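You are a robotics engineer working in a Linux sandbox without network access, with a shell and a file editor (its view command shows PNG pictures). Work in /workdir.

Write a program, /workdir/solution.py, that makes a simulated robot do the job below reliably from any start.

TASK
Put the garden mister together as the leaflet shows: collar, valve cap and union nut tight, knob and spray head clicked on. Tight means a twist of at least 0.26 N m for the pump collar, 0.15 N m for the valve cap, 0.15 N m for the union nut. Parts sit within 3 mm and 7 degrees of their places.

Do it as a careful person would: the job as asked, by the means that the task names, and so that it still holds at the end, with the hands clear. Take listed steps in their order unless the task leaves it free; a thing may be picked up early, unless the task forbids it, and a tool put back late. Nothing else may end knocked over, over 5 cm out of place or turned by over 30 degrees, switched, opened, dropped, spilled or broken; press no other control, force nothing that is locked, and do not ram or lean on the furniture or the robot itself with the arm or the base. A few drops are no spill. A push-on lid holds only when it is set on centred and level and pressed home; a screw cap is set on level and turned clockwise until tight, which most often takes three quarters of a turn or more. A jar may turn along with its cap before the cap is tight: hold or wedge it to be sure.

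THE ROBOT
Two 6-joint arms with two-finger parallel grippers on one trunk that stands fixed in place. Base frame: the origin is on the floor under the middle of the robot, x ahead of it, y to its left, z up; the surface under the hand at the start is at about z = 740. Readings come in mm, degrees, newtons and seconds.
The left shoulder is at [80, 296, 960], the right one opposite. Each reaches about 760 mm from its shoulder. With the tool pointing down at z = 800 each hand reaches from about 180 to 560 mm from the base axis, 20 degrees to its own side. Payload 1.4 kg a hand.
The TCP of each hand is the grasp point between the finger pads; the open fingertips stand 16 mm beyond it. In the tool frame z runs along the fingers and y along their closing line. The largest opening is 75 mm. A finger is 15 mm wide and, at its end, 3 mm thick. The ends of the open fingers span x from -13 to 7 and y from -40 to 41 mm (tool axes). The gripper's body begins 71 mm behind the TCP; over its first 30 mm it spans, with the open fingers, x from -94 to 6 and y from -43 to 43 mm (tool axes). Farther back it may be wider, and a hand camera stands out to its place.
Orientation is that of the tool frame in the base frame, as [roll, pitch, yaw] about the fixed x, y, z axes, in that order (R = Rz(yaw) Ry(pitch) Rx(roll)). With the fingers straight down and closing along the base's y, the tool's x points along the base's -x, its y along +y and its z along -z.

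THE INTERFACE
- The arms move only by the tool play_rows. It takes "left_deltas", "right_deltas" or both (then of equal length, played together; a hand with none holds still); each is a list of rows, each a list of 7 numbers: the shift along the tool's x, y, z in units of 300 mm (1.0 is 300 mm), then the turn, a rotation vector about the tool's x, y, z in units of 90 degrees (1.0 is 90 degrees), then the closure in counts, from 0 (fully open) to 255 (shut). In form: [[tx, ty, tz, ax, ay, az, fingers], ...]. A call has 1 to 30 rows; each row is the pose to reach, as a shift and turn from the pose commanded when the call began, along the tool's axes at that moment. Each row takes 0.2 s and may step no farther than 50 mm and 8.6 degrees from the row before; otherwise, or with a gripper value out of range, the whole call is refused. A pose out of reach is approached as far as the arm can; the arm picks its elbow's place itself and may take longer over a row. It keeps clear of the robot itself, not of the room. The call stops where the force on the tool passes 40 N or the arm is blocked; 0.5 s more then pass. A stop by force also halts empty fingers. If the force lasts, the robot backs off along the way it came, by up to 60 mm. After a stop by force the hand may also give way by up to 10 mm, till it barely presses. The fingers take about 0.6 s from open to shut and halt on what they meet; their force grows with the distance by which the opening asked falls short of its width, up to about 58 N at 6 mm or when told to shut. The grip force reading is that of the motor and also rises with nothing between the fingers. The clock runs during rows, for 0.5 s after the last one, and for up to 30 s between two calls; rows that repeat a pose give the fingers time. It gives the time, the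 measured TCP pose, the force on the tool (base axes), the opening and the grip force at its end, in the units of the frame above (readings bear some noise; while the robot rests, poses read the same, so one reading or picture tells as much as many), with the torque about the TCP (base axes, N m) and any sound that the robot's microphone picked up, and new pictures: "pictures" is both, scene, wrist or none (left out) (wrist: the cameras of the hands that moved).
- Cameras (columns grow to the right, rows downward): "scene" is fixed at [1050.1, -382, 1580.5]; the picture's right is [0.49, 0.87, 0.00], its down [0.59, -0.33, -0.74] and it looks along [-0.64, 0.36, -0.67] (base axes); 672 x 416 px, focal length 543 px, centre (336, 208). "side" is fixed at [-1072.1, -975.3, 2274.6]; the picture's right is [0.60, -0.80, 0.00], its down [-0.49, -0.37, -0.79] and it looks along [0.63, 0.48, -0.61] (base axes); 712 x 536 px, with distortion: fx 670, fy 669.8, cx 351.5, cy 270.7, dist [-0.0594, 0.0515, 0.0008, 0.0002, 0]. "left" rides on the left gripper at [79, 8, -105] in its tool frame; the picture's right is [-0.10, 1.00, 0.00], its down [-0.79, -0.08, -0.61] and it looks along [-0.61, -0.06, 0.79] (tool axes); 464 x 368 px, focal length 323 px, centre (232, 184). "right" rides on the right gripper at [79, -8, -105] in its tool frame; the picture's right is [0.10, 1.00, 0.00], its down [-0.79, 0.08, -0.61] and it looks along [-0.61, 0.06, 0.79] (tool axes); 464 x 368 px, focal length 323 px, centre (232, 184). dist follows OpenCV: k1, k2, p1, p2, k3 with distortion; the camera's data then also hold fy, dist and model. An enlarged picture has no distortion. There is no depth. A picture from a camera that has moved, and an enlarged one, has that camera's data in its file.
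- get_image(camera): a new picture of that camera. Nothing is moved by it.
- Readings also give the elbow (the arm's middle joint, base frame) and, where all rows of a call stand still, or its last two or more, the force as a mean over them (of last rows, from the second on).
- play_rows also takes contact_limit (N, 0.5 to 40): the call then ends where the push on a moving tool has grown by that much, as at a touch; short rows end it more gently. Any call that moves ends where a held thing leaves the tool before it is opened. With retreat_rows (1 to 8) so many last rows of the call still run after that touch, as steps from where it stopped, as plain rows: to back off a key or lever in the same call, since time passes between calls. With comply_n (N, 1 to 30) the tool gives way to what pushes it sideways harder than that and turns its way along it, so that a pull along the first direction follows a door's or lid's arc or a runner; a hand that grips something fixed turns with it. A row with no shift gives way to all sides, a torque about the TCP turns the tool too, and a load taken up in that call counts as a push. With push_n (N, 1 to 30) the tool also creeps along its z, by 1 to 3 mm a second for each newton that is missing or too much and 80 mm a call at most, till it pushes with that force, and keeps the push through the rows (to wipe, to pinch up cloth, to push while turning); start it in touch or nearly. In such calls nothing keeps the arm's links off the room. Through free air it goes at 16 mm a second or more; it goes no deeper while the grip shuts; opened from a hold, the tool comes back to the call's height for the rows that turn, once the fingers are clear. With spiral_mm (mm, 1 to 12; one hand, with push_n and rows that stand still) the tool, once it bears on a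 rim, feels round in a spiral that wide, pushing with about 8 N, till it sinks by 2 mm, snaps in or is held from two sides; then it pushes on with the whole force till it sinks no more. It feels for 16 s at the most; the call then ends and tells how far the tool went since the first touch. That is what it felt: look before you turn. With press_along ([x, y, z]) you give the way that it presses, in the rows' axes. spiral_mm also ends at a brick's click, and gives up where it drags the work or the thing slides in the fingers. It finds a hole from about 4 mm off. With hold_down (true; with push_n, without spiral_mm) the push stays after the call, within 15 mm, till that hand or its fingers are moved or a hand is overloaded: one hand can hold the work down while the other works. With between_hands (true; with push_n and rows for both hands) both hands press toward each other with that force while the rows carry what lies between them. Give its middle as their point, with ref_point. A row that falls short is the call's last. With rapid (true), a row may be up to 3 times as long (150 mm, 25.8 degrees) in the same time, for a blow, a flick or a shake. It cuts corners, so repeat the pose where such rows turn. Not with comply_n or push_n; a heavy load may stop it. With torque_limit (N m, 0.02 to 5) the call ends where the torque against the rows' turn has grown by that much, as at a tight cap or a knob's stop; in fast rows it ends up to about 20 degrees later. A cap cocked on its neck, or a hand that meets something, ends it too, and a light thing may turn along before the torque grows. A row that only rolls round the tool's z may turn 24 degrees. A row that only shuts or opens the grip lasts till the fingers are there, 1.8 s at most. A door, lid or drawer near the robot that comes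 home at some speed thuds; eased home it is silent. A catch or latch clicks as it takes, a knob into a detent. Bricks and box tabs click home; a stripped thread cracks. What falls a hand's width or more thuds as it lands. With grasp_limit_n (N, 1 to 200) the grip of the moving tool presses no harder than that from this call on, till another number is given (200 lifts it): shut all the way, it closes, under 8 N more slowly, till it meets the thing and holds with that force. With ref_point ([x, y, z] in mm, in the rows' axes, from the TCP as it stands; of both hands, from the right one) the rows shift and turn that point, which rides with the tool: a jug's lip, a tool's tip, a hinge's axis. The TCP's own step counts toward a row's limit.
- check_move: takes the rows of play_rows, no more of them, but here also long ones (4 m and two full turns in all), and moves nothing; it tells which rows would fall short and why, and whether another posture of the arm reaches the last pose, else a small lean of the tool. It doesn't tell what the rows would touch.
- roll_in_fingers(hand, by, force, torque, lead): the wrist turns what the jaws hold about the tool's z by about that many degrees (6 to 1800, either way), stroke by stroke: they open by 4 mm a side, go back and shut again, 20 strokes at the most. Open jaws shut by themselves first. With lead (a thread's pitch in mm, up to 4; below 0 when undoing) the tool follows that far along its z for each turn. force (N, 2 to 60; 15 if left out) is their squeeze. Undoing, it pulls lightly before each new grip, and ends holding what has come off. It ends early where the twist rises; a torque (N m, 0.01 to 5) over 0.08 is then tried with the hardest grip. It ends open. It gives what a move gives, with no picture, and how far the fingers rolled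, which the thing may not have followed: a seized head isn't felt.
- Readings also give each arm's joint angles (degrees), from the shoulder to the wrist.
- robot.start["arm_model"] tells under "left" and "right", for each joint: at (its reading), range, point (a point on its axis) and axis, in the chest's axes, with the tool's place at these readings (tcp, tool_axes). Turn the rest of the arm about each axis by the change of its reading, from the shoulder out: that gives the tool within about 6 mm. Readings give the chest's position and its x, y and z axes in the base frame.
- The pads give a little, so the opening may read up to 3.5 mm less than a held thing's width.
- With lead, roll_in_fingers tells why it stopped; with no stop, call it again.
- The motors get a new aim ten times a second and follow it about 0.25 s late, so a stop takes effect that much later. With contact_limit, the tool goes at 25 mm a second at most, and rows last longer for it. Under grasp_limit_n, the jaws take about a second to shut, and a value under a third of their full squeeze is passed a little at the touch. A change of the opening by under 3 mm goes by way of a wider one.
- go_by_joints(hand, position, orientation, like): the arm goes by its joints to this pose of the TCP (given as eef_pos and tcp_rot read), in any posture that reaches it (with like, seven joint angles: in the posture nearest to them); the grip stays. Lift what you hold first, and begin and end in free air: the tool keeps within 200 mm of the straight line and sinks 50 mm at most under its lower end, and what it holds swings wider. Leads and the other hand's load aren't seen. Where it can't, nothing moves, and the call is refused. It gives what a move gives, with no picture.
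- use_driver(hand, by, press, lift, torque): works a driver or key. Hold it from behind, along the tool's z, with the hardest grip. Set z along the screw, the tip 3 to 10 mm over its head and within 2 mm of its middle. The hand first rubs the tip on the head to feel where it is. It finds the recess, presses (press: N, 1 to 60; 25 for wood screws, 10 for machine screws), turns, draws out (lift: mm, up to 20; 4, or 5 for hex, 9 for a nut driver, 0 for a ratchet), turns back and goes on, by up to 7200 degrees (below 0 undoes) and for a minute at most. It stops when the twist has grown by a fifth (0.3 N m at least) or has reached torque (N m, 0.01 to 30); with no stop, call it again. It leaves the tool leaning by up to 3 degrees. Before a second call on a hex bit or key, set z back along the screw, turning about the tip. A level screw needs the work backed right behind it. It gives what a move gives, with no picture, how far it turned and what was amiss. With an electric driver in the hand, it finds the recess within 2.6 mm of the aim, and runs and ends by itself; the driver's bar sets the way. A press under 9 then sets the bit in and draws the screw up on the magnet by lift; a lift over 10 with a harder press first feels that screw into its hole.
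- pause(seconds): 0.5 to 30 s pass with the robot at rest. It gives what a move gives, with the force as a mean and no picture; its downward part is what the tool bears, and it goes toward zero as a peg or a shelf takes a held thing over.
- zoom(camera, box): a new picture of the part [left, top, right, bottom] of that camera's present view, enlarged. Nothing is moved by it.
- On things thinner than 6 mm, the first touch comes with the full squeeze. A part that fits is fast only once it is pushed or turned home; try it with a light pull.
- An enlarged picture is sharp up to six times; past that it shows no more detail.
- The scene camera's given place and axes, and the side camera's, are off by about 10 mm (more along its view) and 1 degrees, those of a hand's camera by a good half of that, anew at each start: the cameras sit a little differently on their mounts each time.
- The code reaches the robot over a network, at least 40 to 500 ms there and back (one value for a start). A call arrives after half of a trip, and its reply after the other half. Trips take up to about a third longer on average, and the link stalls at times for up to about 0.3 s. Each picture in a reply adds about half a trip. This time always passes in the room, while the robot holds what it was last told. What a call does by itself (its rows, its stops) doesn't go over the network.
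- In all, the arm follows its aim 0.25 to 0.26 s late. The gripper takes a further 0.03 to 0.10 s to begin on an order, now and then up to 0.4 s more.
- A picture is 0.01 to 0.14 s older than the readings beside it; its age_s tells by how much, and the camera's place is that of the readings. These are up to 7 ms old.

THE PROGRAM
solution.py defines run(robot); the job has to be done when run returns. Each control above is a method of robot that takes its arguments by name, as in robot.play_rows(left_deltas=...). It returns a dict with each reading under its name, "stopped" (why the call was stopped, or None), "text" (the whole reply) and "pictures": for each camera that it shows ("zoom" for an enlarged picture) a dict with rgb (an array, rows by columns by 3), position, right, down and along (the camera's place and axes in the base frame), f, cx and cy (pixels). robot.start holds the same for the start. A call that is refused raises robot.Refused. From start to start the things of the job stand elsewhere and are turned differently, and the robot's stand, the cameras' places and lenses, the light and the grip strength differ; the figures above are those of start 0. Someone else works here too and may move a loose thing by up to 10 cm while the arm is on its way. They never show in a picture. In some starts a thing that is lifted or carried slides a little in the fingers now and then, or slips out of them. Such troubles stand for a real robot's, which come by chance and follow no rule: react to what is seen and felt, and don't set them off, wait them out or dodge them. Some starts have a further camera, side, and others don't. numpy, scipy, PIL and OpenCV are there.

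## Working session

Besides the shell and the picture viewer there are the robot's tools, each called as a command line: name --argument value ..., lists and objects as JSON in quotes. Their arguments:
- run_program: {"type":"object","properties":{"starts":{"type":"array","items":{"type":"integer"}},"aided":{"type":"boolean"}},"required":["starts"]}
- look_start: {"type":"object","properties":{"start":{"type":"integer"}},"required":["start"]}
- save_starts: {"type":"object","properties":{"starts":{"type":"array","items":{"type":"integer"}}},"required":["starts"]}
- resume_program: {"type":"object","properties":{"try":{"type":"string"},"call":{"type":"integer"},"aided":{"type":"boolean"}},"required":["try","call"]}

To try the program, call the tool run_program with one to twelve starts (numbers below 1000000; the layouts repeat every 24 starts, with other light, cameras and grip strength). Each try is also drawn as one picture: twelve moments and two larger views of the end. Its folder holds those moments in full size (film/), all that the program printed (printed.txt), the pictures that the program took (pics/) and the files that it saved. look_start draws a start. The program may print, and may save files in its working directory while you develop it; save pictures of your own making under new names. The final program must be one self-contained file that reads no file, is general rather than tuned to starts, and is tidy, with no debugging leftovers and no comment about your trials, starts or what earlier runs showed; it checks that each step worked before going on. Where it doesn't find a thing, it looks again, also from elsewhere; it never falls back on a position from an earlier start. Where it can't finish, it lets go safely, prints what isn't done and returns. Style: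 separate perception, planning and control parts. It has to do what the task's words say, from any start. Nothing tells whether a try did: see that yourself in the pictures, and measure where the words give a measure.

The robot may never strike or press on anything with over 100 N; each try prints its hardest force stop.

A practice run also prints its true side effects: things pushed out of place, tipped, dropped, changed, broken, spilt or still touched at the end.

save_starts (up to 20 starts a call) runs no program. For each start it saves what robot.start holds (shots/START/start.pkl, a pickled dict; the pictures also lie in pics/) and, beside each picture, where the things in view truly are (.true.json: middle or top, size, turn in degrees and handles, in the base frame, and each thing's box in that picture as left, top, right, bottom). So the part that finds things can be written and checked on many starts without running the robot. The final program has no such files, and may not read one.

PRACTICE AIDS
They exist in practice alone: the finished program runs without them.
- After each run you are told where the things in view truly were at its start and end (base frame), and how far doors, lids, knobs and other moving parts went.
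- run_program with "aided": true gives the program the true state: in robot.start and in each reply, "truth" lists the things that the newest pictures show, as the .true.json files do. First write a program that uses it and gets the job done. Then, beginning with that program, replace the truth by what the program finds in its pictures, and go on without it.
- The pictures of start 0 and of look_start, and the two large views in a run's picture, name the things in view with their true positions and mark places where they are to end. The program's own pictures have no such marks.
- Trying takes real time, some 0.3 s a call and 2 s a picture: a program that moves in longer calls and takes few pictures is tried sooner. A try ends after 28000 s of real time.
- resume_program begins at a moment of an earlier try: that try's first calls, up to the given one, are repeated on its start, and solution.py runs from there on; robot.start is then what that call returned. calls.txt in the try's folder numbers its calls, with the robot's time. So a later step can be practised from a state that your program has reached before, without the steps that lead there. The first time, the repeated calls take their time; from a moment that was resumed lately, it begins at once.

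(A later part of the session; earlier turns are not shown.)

```bash
cd /workdir && ls -la . src dev tmp && wc -l src/*.py && cat build.sh
```

```text
.:
total 228
drwxr-xr-x 10 agent agent  4096 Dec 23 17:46 .
drwxr-xr-x 22 root  root   4096 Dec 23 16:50 ..
drwxr-xr-x  2 agent agent  4096 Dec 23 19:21 __pycache__
-rwxr-xr-x  1 agent agent   152 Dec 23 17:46 build.sh
drwxr-xr-x  2 agent agent  4096 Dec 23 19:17 dev
-rw-r--r--  1 agent agent 85026 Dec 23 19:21 lib.py
drwxr-xr-x  2 agent agent  4096 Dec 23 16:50 pics
drwxr-xr-x 39 agent agent  4096 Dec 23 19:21 runs
drwxr-xr-x 14 agent agent  4096 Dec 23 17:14 shots
-rw-r--r--  1 agent agent 90462 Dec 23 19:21 solution.py
drwxr-xr-x  2 agent agent  4096 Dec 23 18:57 src
drwxr-xr-x  3 agent agent  4096 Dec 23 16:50 start0
drwxr-xr-x  2 agent agent  4096 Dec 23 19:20 tmp

dev:
total 124
drwxr-xr-x  2 agent agent 4096 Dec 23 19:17 .
drwxr-xr-x 10 agent agent 4096 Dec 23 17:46 ..
-rw-r--r--  1 agent agent 4159 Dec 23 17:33 ba.py
-rw-r--r--  1 agent agent 4376 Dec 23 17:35 ba2.py
-rw-r--r--  1 agent agent 3944 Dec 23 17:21 base.py
-rw-r--r--  1 agent agent  743 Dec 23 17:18 e1.py
-rw-r--r--  1 agent agent 1615 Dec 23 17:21 e2.py
-rw-r--r--  1 agent agent 2504 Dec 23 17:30 e3.py
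-rw-r--r--  1 agent agent  847 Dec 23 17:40 e4.py
-rw-r--r--  1 agent agent 1962 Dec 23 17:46 e5.py
-rw-r--r--  1 agent agent 1620 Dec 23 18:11 e6.py
-rw-r--r--  1 agent agent 2164 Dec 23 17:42 fing.py
-rw-r--r--  1 agent agent 5020 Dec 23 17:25 fit.py
-rw-r--r--  1 agent agent 4218 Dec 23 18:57 h.py
-rw-r--r--  1 agent agent 2668 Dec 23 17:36 kfit.py
-rw-r--r--  1 agent agent 2823 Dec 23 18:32 off.py
-rw-r--r--  1 agent agent 1037 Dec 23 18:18 off2.py
-rw-r--r--  1 agent agent 2500 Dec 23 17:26 shapefit.py
-rw-r--r--  1 agent agent 5283 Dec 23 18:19 shapes.py
-rw-r--r--  1 agent agent 1497 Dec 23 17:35 shapes0.py
-rw-r--r--  1 agent agent 1349 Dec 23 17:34 t.py
-rw-r--r--  1 agent agent 2906 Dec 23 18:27 tankfit.py
-rw-r--r--  1 agent agent 1143 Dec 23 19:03 x1.py
-rw-r--r--  1 agent agent 1332 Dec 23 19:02 x2.py
-rw-r--r--  1 agent agent 1218 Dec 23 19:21 x3.py
-rw-r--r--  1 agent agent  890 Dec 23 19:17 x4.py

src:
total 112
drwxr-xr-x  2 agent agent  4096 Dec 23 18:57 .
drwxr-xr-x 10 agent agent  4096 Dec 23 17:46 ..
-rw-r--r--  1 agent agent  3446 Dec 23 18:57 a_geometry.py
-rw-r--r--  1 agent agent 12050 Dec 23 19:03 b_parts.py
-rw-r--r--  1 agent agent  6015 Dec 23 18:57 c_arm.py
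-rw-r--r--  1 agent agent 10838 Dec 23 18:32 d_vision.py
-rw-r--r--  1 agent agent  9029 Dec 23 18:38 e_detect.py
-rw-r--r--  1 agent agent 13638 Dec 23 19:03 f_scene.py
-rw-r--r--  1 agent agent  6504 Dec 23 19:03 g_room.py
-rw-r--r--  1 agent agent  5890 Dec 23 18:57 h_grasp.py
-rw-r--r--  1 agent agent  6085 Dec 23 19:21 k_control.py
-rw-r--r--  1 agent agent  6355 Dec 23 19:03 l_look.py
-rw-r--r--  1 agent agent  5176 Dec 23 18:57 m_skills.py

tmp:
total 7504
drwxr-xr-x  2 agent agent    4096 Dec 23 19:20 .
drwxr-xr-x 10 agent agent    4096 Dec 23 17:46 ..
-rw-r--r--  1 agent agent    2842 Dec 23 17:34 S1.pkl
-rw-r--r--  1 agent agent    1098 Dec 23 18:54 a.txt
-rw-r--r--  1 agent agent    8736 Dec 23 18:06 arms009.pkl
-rw-r--r--  1 agent agent    9159 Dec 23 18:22 arms010.pkl
-rw-r--r--  1 agent agent    1112 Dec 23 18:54 b.txt
-rw-r--r--  1 agent agent  325768 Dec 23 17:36 ba.pkl
-rw-r--r--  1 agent agent     485 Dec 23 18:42 err0.pkl
-rw-r--r--  1 agent agent     485 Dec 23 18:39 err1.pkl
-rw-r--r--  1 agent agent     485 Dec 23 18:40 err10.pkl
-rw-r--r--  1 agent agent     485 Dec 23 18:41 err11.pkl
-rw-r--r--  1 agent agent     485 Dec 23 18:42 err2.pkl
-rw-r--r--  1 agent agent     485 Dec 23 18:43 err3.pkl
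-rw-r--r--  1 agent agent     485 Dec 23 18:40 err4.pkl
-rw-r--r--  1 agent agent     485 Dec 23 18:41 err5.pkl
-rw-r--r--  1 agent agent     485 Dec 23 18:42 err6.pkl
-rw-r--r--  1 agent agent     485 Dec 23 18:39 err7.pkl
-rw-r--r--  1 agent agent     485 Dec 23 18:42 err8.pkl
-rw-r--r--  1 agent agent     485 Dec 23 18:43 err9.pkl
-rw-r--r--  1 agent agent    2019 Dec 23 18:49 furn0.pkl
-rw-r--r--  1 agent agent    2019 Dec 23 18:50 furn1.pkl
-rw-r--r--  1 agent agent    2019 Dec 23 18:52 furn10.pkl
-rw-r--r--  1 agent agent    2019 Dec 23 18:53 furn11.pkl
-rw-r--r--  1 agent agent    2019 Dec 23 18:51 furn2.pkl
-rw-r--r--  1 agent agent    2019 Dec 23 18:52 furn3.pkl
-rw-r--r--  1 agent agent    2019 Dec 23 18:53 furn4.pkl
-rw-r--r--  1 agent agent    2019 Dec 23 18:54 furn5.pkl
-rw-r--r--  1 agent agent    2019 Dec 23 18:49 furn6.pkl
-rw-r--r--  1 agent agent    2019 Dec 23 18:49 furn7.pkl
-rw-r--r--  1 agent agent    2019 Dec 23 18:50 furn8.pkl
-rw-r--r--  1 agent agent    2019 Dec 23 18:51 furn9.pkl
-rw-r--r--  1 agent agent 2092093 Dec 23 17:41 m.png
-rw-r--r--  1 agent agent     858 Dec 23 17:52 m.py
-rw-r--r--  1 agent agent 3382695 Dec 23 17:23 m2.png
-rw-r--r--  1 agent agent     660 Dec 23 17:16 mont.py
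-rw-r--r--  1 agent agent    4636 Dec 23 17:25 poses5.pkl
-rw-r--r--  1 agent agent  122772 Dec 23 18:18 r10.pkl
-rw-r--r--  1 agent agent     400 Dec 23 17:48 sv.py
-rw-r--r--  1 agent agent     887 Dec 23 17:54 t1.py
-rw-r--r--  1 agent agent     736 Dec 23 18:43 t10.py
-rw-r--r--  1 agent agent    1323 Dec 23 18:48 t11.py
-rw-r--r--  1 agent agent     589 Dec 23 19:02 t12.py
-rw-r--r--  1 agent agent     904 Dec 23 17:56 t2.py
-rw-r--r--  1 agent agent     985 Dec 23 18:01 t3.py
-rw-r--r--  1 agent agent    1561 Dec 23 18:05 t4.py
-rw-r--r--  1 agent agent    2606 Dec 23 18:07 t5.py
-rw-r--r--  1 agent agent    1420 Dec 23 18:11 t6.py
-rw-r--r--  1 agent agent    1317 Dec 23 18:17 t7.py
-rw-r--r--  1 agent agent     529 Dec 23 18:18 t8.py
-rw-r--r--  1 agent agent    1005 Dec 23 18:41 t9.py
-rw-r--r--  1 agent agent  415783 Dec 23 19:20 v.png
-rw-r--r--  1 agent agent 1123125 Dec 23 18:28 v2.png
  120 src/a_geometry.py
  246 src/b_parts.py
  135 src/c_arm.py
  230 src/d_vision.py
  161 src/e_detect.py
  267 src/f_scene.py
  126 src/g_room.py
  123 src/h_grasp.py
  123 src/k_control.py
  121 src/l_look.py
   99 src/m_skills.py
 1751 total
#!/bin/bash
# usage: build.sh [dev files appended]
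cd /workdir; cat src/*.py > lib.py; cat lib.py "$@" > solution.py; python3 -m py_compile solution.py
```

```bash
cd /workdir && cat src/a_geometry.py src/b_parts.py src/c_arm.py
```

```text
"""Assembles the garden mister with two arms and their hand cameras.

Lengths are in mm and angles in radians unless a name says otherwise. A pose is a 4 x 4 matrix.
The file runs from models (parts, arms) over perception and planning to control and the job itself.
"""
from dataclasses import dataclass, field
from functools import cached_property, lru_cache

import cv2
import numpy as np
from scipy.linalg import block_diag
from scipy.spatial import ConvexHull
from scipy.spatial.transform import Rotation

# ======================================================================================
# Geometry
# ======================================================================================

DEG = np.pi / 180
UP = np.array([0.0, 0.0, 1.0])
HANDS = ("left", "right")
TABLE_Z = 740.0
TRAY_Z = 744.0


class Trouble(Exception):
    """A step did not work out."""


def unit(v):
    return v / np.linalg.norm(v, axis=-1, keepdims=True)


def wrap(angle):
    return (angle + np.pi) % (2 * np.pi) - np.pi


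def bearing(v):
    return np.arctan2(v[..., 1], v[..., 0])


def heading(angle):
    return np.stack([np.cos(angle), np.sin(angle), np.zeros_like(angle)], -1)


def rotation(vector):
    return Rotation.from_rotvec(vector).as_matrix()


def rotation_vector(matrix):
    return Rotation.from_matrix(matrix).as_rotvec()


def about(axis, angle):
    """Rotation matrices about coordinate axis 0, 1 or 2, for any array of angles."""
    angle = np.asarray(angle, float)
    i, j = (axis + 1) % 3, (axis + 2) % 3
    out = np.zeros(angle.shape + (3, 3))
    out[..., axis, axis] = 1
    out[..., i, i] = out[..., j, j] = np.cos(angle)
    out[..., j, i] = np.sin(angle)
    out[..., i, j] = -np.sin(angle)
    return out


def pose(position=(0, 0, 0), rot=np.eye(3)):
    position = np.asarray(position, float)
    out = np.zeros(np.broadcast_shapes(position.shape[:-1], rot.shape[:-2]) + (4, 4))
    out[..., :3, :3], out[..., :3, 3], out[..., 3, 3] = rot, position, 1
    return out


def invert(T):
    return np.linalg.inv(T)


def apply(T, points):
    """Points (..., n, 3) or one point (3,), carried by the pose or poses T."""
    points = np.asarray(points, float)
    if points.ndim == 1:
        return T[..., :3, :3] @ points + T[..., :3, 3]
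    return points @ np.swapaxes(T[..., :3, :3], -1, -2) + T[..., None, :3, 3]


def shifted(T, shift):
    return pose(shift) @ T


def turned(T, vector, centre):
    """T turned by a rotation vector about a point, both in the base frame."""
    R = rotation(vector)
    return pose(centre - R @ centre, R) @ T


def blend(A, B, fractions):
    """Poses on the straight way from A to B."""
    t = np.asarray(fractions, float)[:, None]
    turn = rotation_vector(A[:3, :3].T @ B[:3, :3])
    return pose(A[:3, 3] + t * (B[:3, 3] - A[:3, 3]), A[:3, :3] @ rotation(t * turn))


def distance(A, B):
    """Shift and turn between two poses."""
    return np.linalg.norm(A[:3, 3] - B[:3, 3]), np.linalg.norm(rotation_vector(A[:3, :3].T @ B[:3, :3]))


def box(xs, ys, zs):
    return np.array([(x, y, z) for x in xs for y in ys for z in zs], float)


def lean(axis):
    """The rotation vector that tips the vertical onto an axis."""
    return np.cross(UP, axis)


def hand_rotation(yaw, tilt):
    """Tool axes with the camera's side facing away from `yaw` and the fingers tilted towards it."""
    return about(2, yaw) @ about(1, -np.asarray(tilt, float)) @ np.diag([-1.0, 1.0, -1.0])


# ======================================================================================
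# Models of the parts
# ======================================================================================


class Lathe:
    """A solid of revolution about z, given by its profile of (radius, height), the outside running upwards."""

    def __init__(self, *profile, open_ends=False):
        self.profile = np.array(profile, float)
        closed = np.allclose(self.profile[0], self.profile[-1])
        self.rims = self.profile[1:-1] if open_ends else self.profile[:-1] if closed else self.profile

    def blocks(self, eye, points, margin=0.25):
        """Whether the solid lies between the eye and each point."""
        d = unit(eye - points)
        (x, y, z), (dx, dy, dz) = points.T[:, :, None], d.T[:, :, None]
        (r0, z0), (r1, z1) = self.profile[:-1].T, self.profile[1:].T
        with np.errstate(all="ignore"):
            t = (z0 - z) / dz
            r = np.hypot(x + t * dx, y + t * dy)
            hit = (z0 == z1) & (t > margin) & ((r - r0) * (r - r1) < 0)
            slope = (r1 - r0) / (z1 - z0)
            r = r0 + slope * (z - z0)
            a, b = dx ** 2 + dy ** 2 - (slope * dz) ** 2, x * dx + y * dy - r * slope * dz
            root = np.sqrt(b * b - a * (x ** 2 + y ** 2 - r ** 2))
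            for t in ((-b - root) / a, (-b + root) / a):
                hit |= (root > margin * abs(a)) & (t > margin) & ((z + t * dz - z0) * (z + t * dz - z1) <= 0)
        return hit.any(1)

    def edges(self, eye, step):
        """Points and tangents along the rims and the contour lines."""
        found = []
        for r, z in self.rims[self.rims[:, 0] > 0.5]:
            count = int(np.clip(2 * np.pi * r / step, 10, 90))
            angle = bearing(eye) + (np.arange(count) + 0.5) * 2 * np.pi / count
            found.append((r * heading(angle) + z * UP, heading(angle + np.pi / 2)))
        for (r0, z0), (r1, z1) in zip(self.profile[:-1], self.profile[1:]):
            if z1 - z0 > 2.4:
                cosine = (r0 - (r1 - r0) * (z0 - eye[2]) / (z1 - z0)) / (np.hypot(*eye[:2]) + 1e-6)
                for side in (-1, 1) if abs(cosine) < 1 else ():
                    out = heading(bearing(eye) + side * np.arccos(cosine))
                    found += Wire([r0 * out + z0 * UP, r1 * out + z1 * UP]).edges(eye, step)
        return found

    def surface(self, step):
        rings = [a + t * (b - a) for a, b in zip(self.profile[:-1], self.profile[1:])
                 for t in np.arange(0, 1, min(1, step / np.linalg.norm(b - a)))]
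        return np.concatenate([r * heading(np.arange(0, 2 * np.pi, step / max(r, 4))) + z * UP for r, z in rings])


class Wire:
    """A line through corner points that shows as an edge and hides nothing."""

    def __init__(self, corners):
        self.corners = np.array(corners, float)

    def blocks(self, eye, points):
        return np.zeros(len(points), bool)

    def edges(self, eye, step):
        found = []
        for a, b in zip(self.corners[:-1], self.corners[1:]):
            count = int(np.clip(np.linalg.norm(b - a) / step, 1, 45))
            found.append((a + (np.arange(count)[:, None] + 0.5) / count * (b - a), np.tile(unit(b - a), (count, 1))))
        return found


class Block:
    """The convex hull of some points, which hides things but shows no edges."""

    def __init__(self, corners, margin=0.0):
        hull = ConvexHull(corners)
        self.planes = np.unique(hull.equations.round(5), axis=0) - [0, 0, 0, margin]
        self.triangles = hull.points[hull.simplices]

    def blocks(self, eye, points):
        start = points @ self.planes[:, :3].T + self.planes[:, 3]
        rate = (eye - points) @ self.planes[:, :3].T + 1e-9
        enter = np.where(rate < 0, -start / rate, 0).max(1)
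        return enter < np.where(rate > 0, -start / rate, 1).min(1)

    def edges(self, eye, step):
        return []

    def surface(self, step):
        u, v = np.meshgrid(*[np.linspace(0, 1, int(np.ptp(self.triangles, axis=1).max() / step) + 2)] * 2)
        return (np.stack([1 - u, u * v, u * (1 - v)], -1).reshape(-1, 3) @ self.triangles).reshape(-1, 3)


@dataclass
class Body:
    """Shapes, each with its pose in the body, at a pose in the base frame."""

    pieces: list
    pose: np.ndarray

    def blocks(self, eye, points):
        hit = np.zeros(len(points), bool)
        for shape, seat in self.pieces:
            local = invert(self.pose @ seat)
            hit |= shape.blocks(apply(local, eye), apply(local, points))
        return hit

    def about(self, point):
        """The same body with its origin at a point."""
        return Body([(shape, pose(-point) @ self.pose @ seat) for shape, seat in self.pieces], pose(point))

    def outline(self, eye, step):
        """Points and tangents of the edges that the body itself does not hide from the eye."""
        points, tangents = [], []
        for shape, seat in self.pieces:
            T = self.pose @ seat
            for p, t in shape.edges(apply(invert(T), eye), step):
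                points.append(apply(T, p))
                tangents.append(t @ T[:3, :3].T)
        points, tangents = np.concatenate(points), np.concatenate(tangents)
        seen = ~self.blocks(eye, points)
        return points[seen], tangents[seen]


@dataclass(eq=False)
class Kind:
    """What a part looks like. Its origin is on its axis at its foot.

    `colours` are rings (radius, height, colour) on the round main shape. A part that is not round has `extras`,
    further shapes with their poses, and `marks`, coloured points (x, y, z, colour) that tell how it is turned.
    `clarity` is the share of the model's edges that truly show.
    """

    name: str
    shape: Lathe
    colours: list
    extras: list = field(default_factory=list)
    marks: list = field(default_factory=list)
    clarity: float = 1.0

    @property
    def radius(self):
        return self.shape.profile[:, 0].max()

    @property
    def height(self):
        return self.shape.profile[:, 1].max()

    @property
    def centre(self):
        return (self.shape.profile[:, 1].min() + self.height) / 2 * UP

    @cached_property
    def cloud(self):
        """Points all over the part's surface."""
        points = np.concatenate([apply(seat, shape.surface(5)) for shape, seat in self.body(pose()).pieces])
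        cell = 9 if self.radius < np.ptp(points[:, 0]) / 6 else 4.5
        return points[np.unique(np.round(points / cell), axis=0, return_index=True)[1]]

    def body(self, T):
        return Body([(self.shape, pose())] + self.extras, T)


def threaded_port(outer, bore, top):
    return Lathe((outer, 117), (outer, TANK_TOP), (outer, top - 0.85), (outer - 0.85, top), (bore + 1.1, top),
                 (bore, top - 1.1), (bore, 110), open_ends=True)


TANK_TOP, VALVE, NECK, OUTLET = 118.0, 67.0, 0.0, -67.0
PORTS = {VALVE: threaded_port(10.9, 6.66, 133.8), NECK: threaded_port(25.8, 20.05, 142), OUTLET: threaded_port(10.9, 4.37, 133.8)}
TANK_HULL = [(sx * x, sy * y, z) for sx in (-1, 1) for sy in (-1, 1) for z, inset in ((0, 0), (106, 0), (TANK_TOP - 0.5, 12))
             for x, y in ((98 - inset, 30), (92 - inset, 50 - inset), (70, 58 - inset))]
NOZZLE = Lathe((5.95, 10), (5.95, 24), (6.45, 24), (6.45, 30), (2.4, 36), (0, 36), open_ends=True)

TANK = Kind("tank", PORTS[NECK], [(23, 142, "white"), (25.8, 131, "white")],
            [(PORTS[x], pose([x, 0, 0])) for x in (VALVE, OUTLET)]
            + [(Block(TANK_HULL), pose()), (Block(box((-150, -98), (-10, 10), (20, 114))), pose())],
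            [(x, y, TANK_TOP, "white") for x in (-82, -42, 42, 82) for y in (-28, 28)]
            + [(x, 0, z, "green") for x, z in ((-110, 104), (-120, 104), (-130, 100), (-139, 85), (-139, 65))])
PIN = Kind("valve pin", Lathe((0, 0), (6.45, 0), (6.45, 6.4), (2.95, 6.4), (2.95, 36.8), (2, 37.8), (0, 37.8)),
           [(6.45, 3, "red"), (4.7, 6.4, "red"), (2.95, 18, "red"), (2.95, 30, "red")])
SPRING = Kind("valve spring", Lathe((4.65, 0), (5.95, 0), (5.95, 19.3), (4.65, 19.3), (4.65, 0)),
              [(5.95, 5, "steel"), (5.95, 14, "steel"), (5.3, 19.3, "steel")], clarity=0.75)
CAP = Kind("valve cap", Lathe((11.5, 0), (14.55, 0), (14.55, 19.9), (13.5, 21), (3.65, 21), (3.65, 18), (11.5, 18), (11.5, 0)),
           [(14.55, 10, "red"), (7, 21, "red"), (11.5, 21, "red")])
TUBE = Kind("dip tube", Lathe((0, 0), (4.1, 0), (4.1, 108), (9.55, 108), (9.55, 116.1), (4.3, 116.1), (4.3, 110), (0, 110)),
            [(4.1, z, "white") for z in (45, 65, 85)] + [(7.2, 116.1, "white")])
RISER = Kind("riser pipe", Lathe((0, 0), (3.7, 0), (3.7, 5.5), (9.5, 5.5), (9.5, 8.4), (4.47, 8.4), (4.47, 72.2), (3.28, 73.4),
                                 (0, 73.4)),
             [(7.2, 8.4, "brass")] + [(4.47, z, "brass") for z in (25, 45, 65)])
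NUT = Kind("union nut", Lathe((11.5, 0), (14.55, 0), (14.55, 23.85), (13.5, 24.9), (5.1, 24.9), (5.1, 22), (11.5, 22), (11.5, 0)),
           [(14.55, 12, "black"), (8, 24.9, "black"), (11.5, 24.9, "black")])
SEAL = Kind("neck seal", Lathe((18.4, 0), (25.45, 1.2), (25.45, 8.3), (18.4, 8.3), (18.4, 0)),
            [(21.9, 8.3, "black"), (25.45, 5, "black")])
BARREL = Kind("pump barrel", Lathe((0, 0), (18.07, 0), (18.07, 91.5), (25.5, 91.5), (25.5, 99.15), (16.8, 99.15), (15.33, 97.7),
                                   (15.33, 5), (0, 5)),
              [(18.07, 25, "white"), (18.07, 60, "white"), (21, 99.15, "white")])
PLUNGER = Kind("pump plunger", Lathe((0, 0), (13.9, 0), (14.9, 1), (14.9, 12.85), (6, 12.85), (6, 133.5), (4.5, 135), (0, 135)),
               [(10.5, 12.85, "black")] + [(6, z, "white") for z in (40, 80, 120)])
BUSH = Kind("guide bush", Lathe((6.35, 0), (15, 0), (15, 7.2), (20, 7.2), (20, 9.8), (11, 9.8), (11, 22), (10, 23), (6.35, 23),
                                (6.35, 0)),
            [(15.5, 9.8, "orange"), (11, 16, "orange"), (8.3, 23, "orange")])
COLLAR = Kind("pump collar", Lathe((26.5, 0), (29.75, 0), (29.75, 27.7), (28.05, 29.4), (11.7, 29.4), (11.7, 26.8), (26.5, 26.8),
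                                   (26.5, 0)),
              [(29.75, 14, "black"), (16, 29.4, "black"), (24, 29.4, "black")])
HEAD = Kind("spray head", Lathe((4.6, 0), (10.95, 0), (10.95, 26.65), (8, 29.7), (0, 29.7)),
            [(10.95, 8, "green"), (10.95, 20, "green"), (5, 29.7, "green")],
            [(NOZZLE, pose([0, 0, 20.7], about(1, np.pi / 2)))],
            [(x, 0, 20.7, colour) for x, colour in ((16, "green"), (20, "green"), (27, "brass"), (31, "brass"))])
KNOB = Kind("pump knob", Lathe((6.2, 0), (11, 0), (11, 17.55), (19.95, 17.55), (19.95, 26), (16.45, 29.55), (0, 29.55)),
            [(19.95, 22, "green"), (6, 29.55, "green"), (14, 29.55, "green")])
KINDS = (TANK, PIN, SPRING, CAP, TUBE, RISER, NUT, SEAL, BARREL, PLUNGER, BUSH, COLLAR, HEAD, KNOB)


@dataclass
class Step:
    """A line of the leaflet. Heights of a part are those of its foot above the table."""

    kind: Kind
    port: float        # where along the tank it goes
    seat: float        # its height when home
    low: float         # how near its foot the fingers reach
    width: float       # its width there
    squeeze: float     # N
    twist: float = 0   # N m at which it counts as tight, if it is screwed on
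    clicks: bool = False

    def place(self, height=None):
        """Its pose on the tank."""
        return pose([self.port, 0, self.seat if height is None else height], about(2, -np.pi / 2))


STEPS = (
    Step(PIN, VALVE, 116, 26, 5.9, 20),
    Step(SPRING, VALVE, 123.5, 11, 11.9, 12),
    Step(CAP, VALVE, 122, 8, 28.5, 25, twist=0.15),
    Step(TUBE, OUTLET, 25.8, 105, 19, 25),
    Step(RISER, OUTLET, 137, 45, 8.9, 25),
    Step(NUT, OUTLET, 124, 10, 28.5, 25, twist=0.15),
    Step(SEAL, NECK, 139, 2, 50, 6),
    Step(BARREL, NECK, 55, 89, 50, 25),
    Step(PLUNGER, NECK, 60, 108, 12, 25),
    Step(BUSH, NECK, 148, 12.5, 22, 20),
    Step(COLLAR, NECK, 131, 11, 58.5, 30, twist=0.26),
    Step(HEAD, OUTLET, 197, 12, 22, 40, clicks=True),
    Step(KNOB, NECK, 179, 14, 40, 40, clicks=True),
)


# ======================================================================================
# Model of the arms and hands
# ======================================================================================

SHOULDER_OFFSET, UPPER_ARM, FOREARM, WRIST_LINK = 20.0, 264.0, 252.24, 74.0
ELBOW_STRAIGHT = 13.8 * DEG
WRIST_IN_TOOL = np.array([-44.02, 0.0, -166.25])
JOINT_LOW = np.array([-100, -70, 26, -86, -75, -114]) * DEG
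JOINT_HIGH = np.array([100, 112, 168, 86, 75, 114]) * DEG
FULL_OPENING = 75.0
PINCH = np.array([1.0, 0.0, 14.0])  # the point of the tool that the axis of a held part runs through

# Edges of a finger that its own camera sees against the background, as (x, distance from the pad, z).
FINGER_EDGES = ([(6.5, 2.72, 16), (6.5, 6.8, -7.5)], [(6.5, 0, 16), (-3.5, 0, 16), (-19, 0, 1.1)])
# Convex pieces of a finger, in the same terms.
FINGER_PIECES = (
    [(7, 0, 16.3), (7, 3, 16.3), (-4, 0, 16.3), (-4, 3, 16.3), (7, 0, -8), (7, 7.3, -8), (-29, 0, -8), (-29, 7.3, -8)],
    [(7, 0, -8), (7, 7.3, -8), (-29, 0, -8), (-29, 7.3, -8), (7, 0, -46), (7, 26, -46), (-50, 0, -23),
     (-50, 15, -23), (-50, 0, -46), (-50, 26, -46)],
    [(-50, 0, -23), (-50, 15, -23), (-94, 0, -33), (-94, 20, -33), (-50, 0, -46), (-50, 26, -46), (-94, 0, -46),
     (-94, 26, -46)],
    box((-94, 7), (0, 26), (-46, -62)),
)
# Boxes of the rest of the hand: rails, motor and wrist, camera stalk.
HAND_BOXES = (((-94, 7), (-46, 46), (-92, -60)), ((-94, -10), (-34, 34), (-250, -92)), ((-10, 80), (-14, 14), (-128, -112)))
CAMERA_HOUSING = box((-16, 16), (-16, 16), (-32, 1))


def other(hand):
    return HANDS[hand == HANDS[0]]


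def outward(hand):
    """The sign of y on that hand's side."""
    return 1.0 if hand == "left" else -1.0


def arm_base(hand):
    return np.array([60.0, 300.0 * outward(hand), 960.0])


def skeleton(hand, q):
    """Shoulder, elbow and the two ends of the wrist link, (..., 4, 3), for joint angles (..., 6)."""
    upper = q[..., 1]
    fore, link = upper + q[..., 2] - ELBOW_STRAIGHT, q[..., 1:4].sum(-1)
    angles = np.stack([np.full_like(upper, np.pi / 2), upper, fore, link], -1)[..., None]
    directions = np.sin(angles) * heading(q[..., :1]) + np.cos(angles) * UP
    return arm_base(hand) + np.cumsum(directions * [[SHOULDER_OFFSET], [UPPER_ARM], [FOREARM], [WRIST_LINK]], -2)


def forward(hand, q):
    """Tool poses for joint angles (..., 6)."""
    R = about(2, q[..., 0]) @ about(1, q[..., 1:4].sum(-1) - np.pi) @ about(0, q[..., 4]) @ hand_rotation(q[..., 5], 0)
    return pose(skeleton(hand, q)[..., 3, :] - R @ WRIST_IN_TOOL, R)


def inverse(hand, T):
    """Joint angles for tool poses. Out of reach, the elbow comes out straight."""
    wrist = apply(T, WRIST_IN_TOOL) - arm_base(hand)
    swing = bearing(wrist)
    R = about(2, -swing) @ T[..., :3, :3]
    pitch = np.arctan2(R[..., 0, 2], -R[..., 2, 2])
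    q5 = np.arcsin(np.clip(R[..., 1, 2], -1, 1))
    rest = about(0, -q5) @ about(1, pitch) @ R
    q6 = np.arctan2(-rest[..., 1, 0], -rest[..., 0, 0])
    out = np.hypot(wrist[..., 0], wrist[..., 1]) - SHOULDER_OFFSET - WRIST_LINK * np.sin(pitch)
    up = wrist[..., 2] + WRIST_LINK * np.cos(pitch)
    bend = np.arccos(np.clip((out ** 2 + up ** 2 - UPPER_ARM ** 2 - FOREARM ** 2) / (2 * UPPER_ARM * FOREARM), -1, 1))
    upper = np.arctan2(up, out) + np.arctan2(FOREARM * np.sin(bend), UPPER_ARM + FOREARM * np.cos(bend))
    q2, q3 = np.pi / 2 - upper, bend + ELBOW_STRAIGHT
    return np.stack([swing, q2, q3, wrap(np.pi - q2 - q3 - pitch), q5, q6], -1)


def nominal_mount(hand):
    """The hand camera (right, down, along) in the tool frame."""
    s = outward(hand)
    axes = np.array([[-0.098 * s, 0.9952, 0], [-0.7871, -0.0774 * s, -0.612], [-0.6091, -0.06 * s, 0.7908]]).T
    return pose([79.4, 8 * s, -105], Rotation.from_matrix(axes).as_matrix())


def finger_points(points, side, opening):
    points = np.array(points, float)
    points[:, 1] = side * (points[:, 1] + opening / 2)
    return points


def hand_pieces(hand, opening):
    """Corner points of the convex pieces of a hand, in the tool frame, fingers first."""
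    pieces = [finger_points(p, side, opening) for p in FINGER_PIECES for side in (-1, 1)]
    return pieces + [box(*ranges) for ranges in HAND_BOXES] + [apply(nominal_mount(hand), CAMERA_HOUSING)]


class ArmModel:
    """Turns the pose that the motors read into the true one, and back.

    The errors are: six joint zeros, a shift of the base, the seat of the hand (shift, turn) and three sags.
    """

    ERROR_SPREAD = np.r_[np.array([1, 1.2, 1.2, 4, 2, 1.5]) * DEG, 18, 8, 6, [1.5] * 3, [0.4 * DEG] * 3, [0.5 * DEG] * 3]

    USUAL_ERRORS = np.zeros(18)

    def __init__(self, hand):
        self.hand = hand
        self.errors = self.USUAL_ERRORS
        self.mount = nominal_mount(hand)

    @staticmethod
    def _joint_errors(q, errors):
        fore = np.sin(q[..., 1] + q[..., 2] - ELBOW_STRAIGHT)
        loads = np.stack([np.sin(q[..., 1]) + 0.7 * fore - 1, fore - 1, np.sin(q[..., 1:4].sum(-1))], -1)
        return errors[:6] + (errors[15:] * loads) @ np.eye(6)[1:4]

    @staticmethod
    def _seat(errors):
        return pose(errors[9:12], rotation(errors[12:15]))

    def tool(self, q, errors=None):
        """The true tool pose at read joint angles."""
        e = self.errors if errors is None else errors
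        return pose(e[6:9]) @ forward(self.hand, q + self._joint_errors(q, e)) @ self._seat(e)

    def joints(self, T):
        """The joint angles to be read when the tool is truly at T."""
        e = self.errors
        true = inverse(self.hand, pose(-e[6:9]) @ T @ invert(self._seat(e)))
        return true - self._joint_errors(true - e[:6], e)

    def slack(self, T):
        """How far the joints stay from their limits at tool poses T; below zero where out of reach."""
        q = self.joints(T)
        miss = np.linalg.norm(self.tool(q)[..., :3, 3] - T[..., :3, 3], axis=-1)
        return np.where(miss < 0.5, np.minimum(q - JOINT_LOW, JOINT_HIGH - q).min(-1), -1.0)
```

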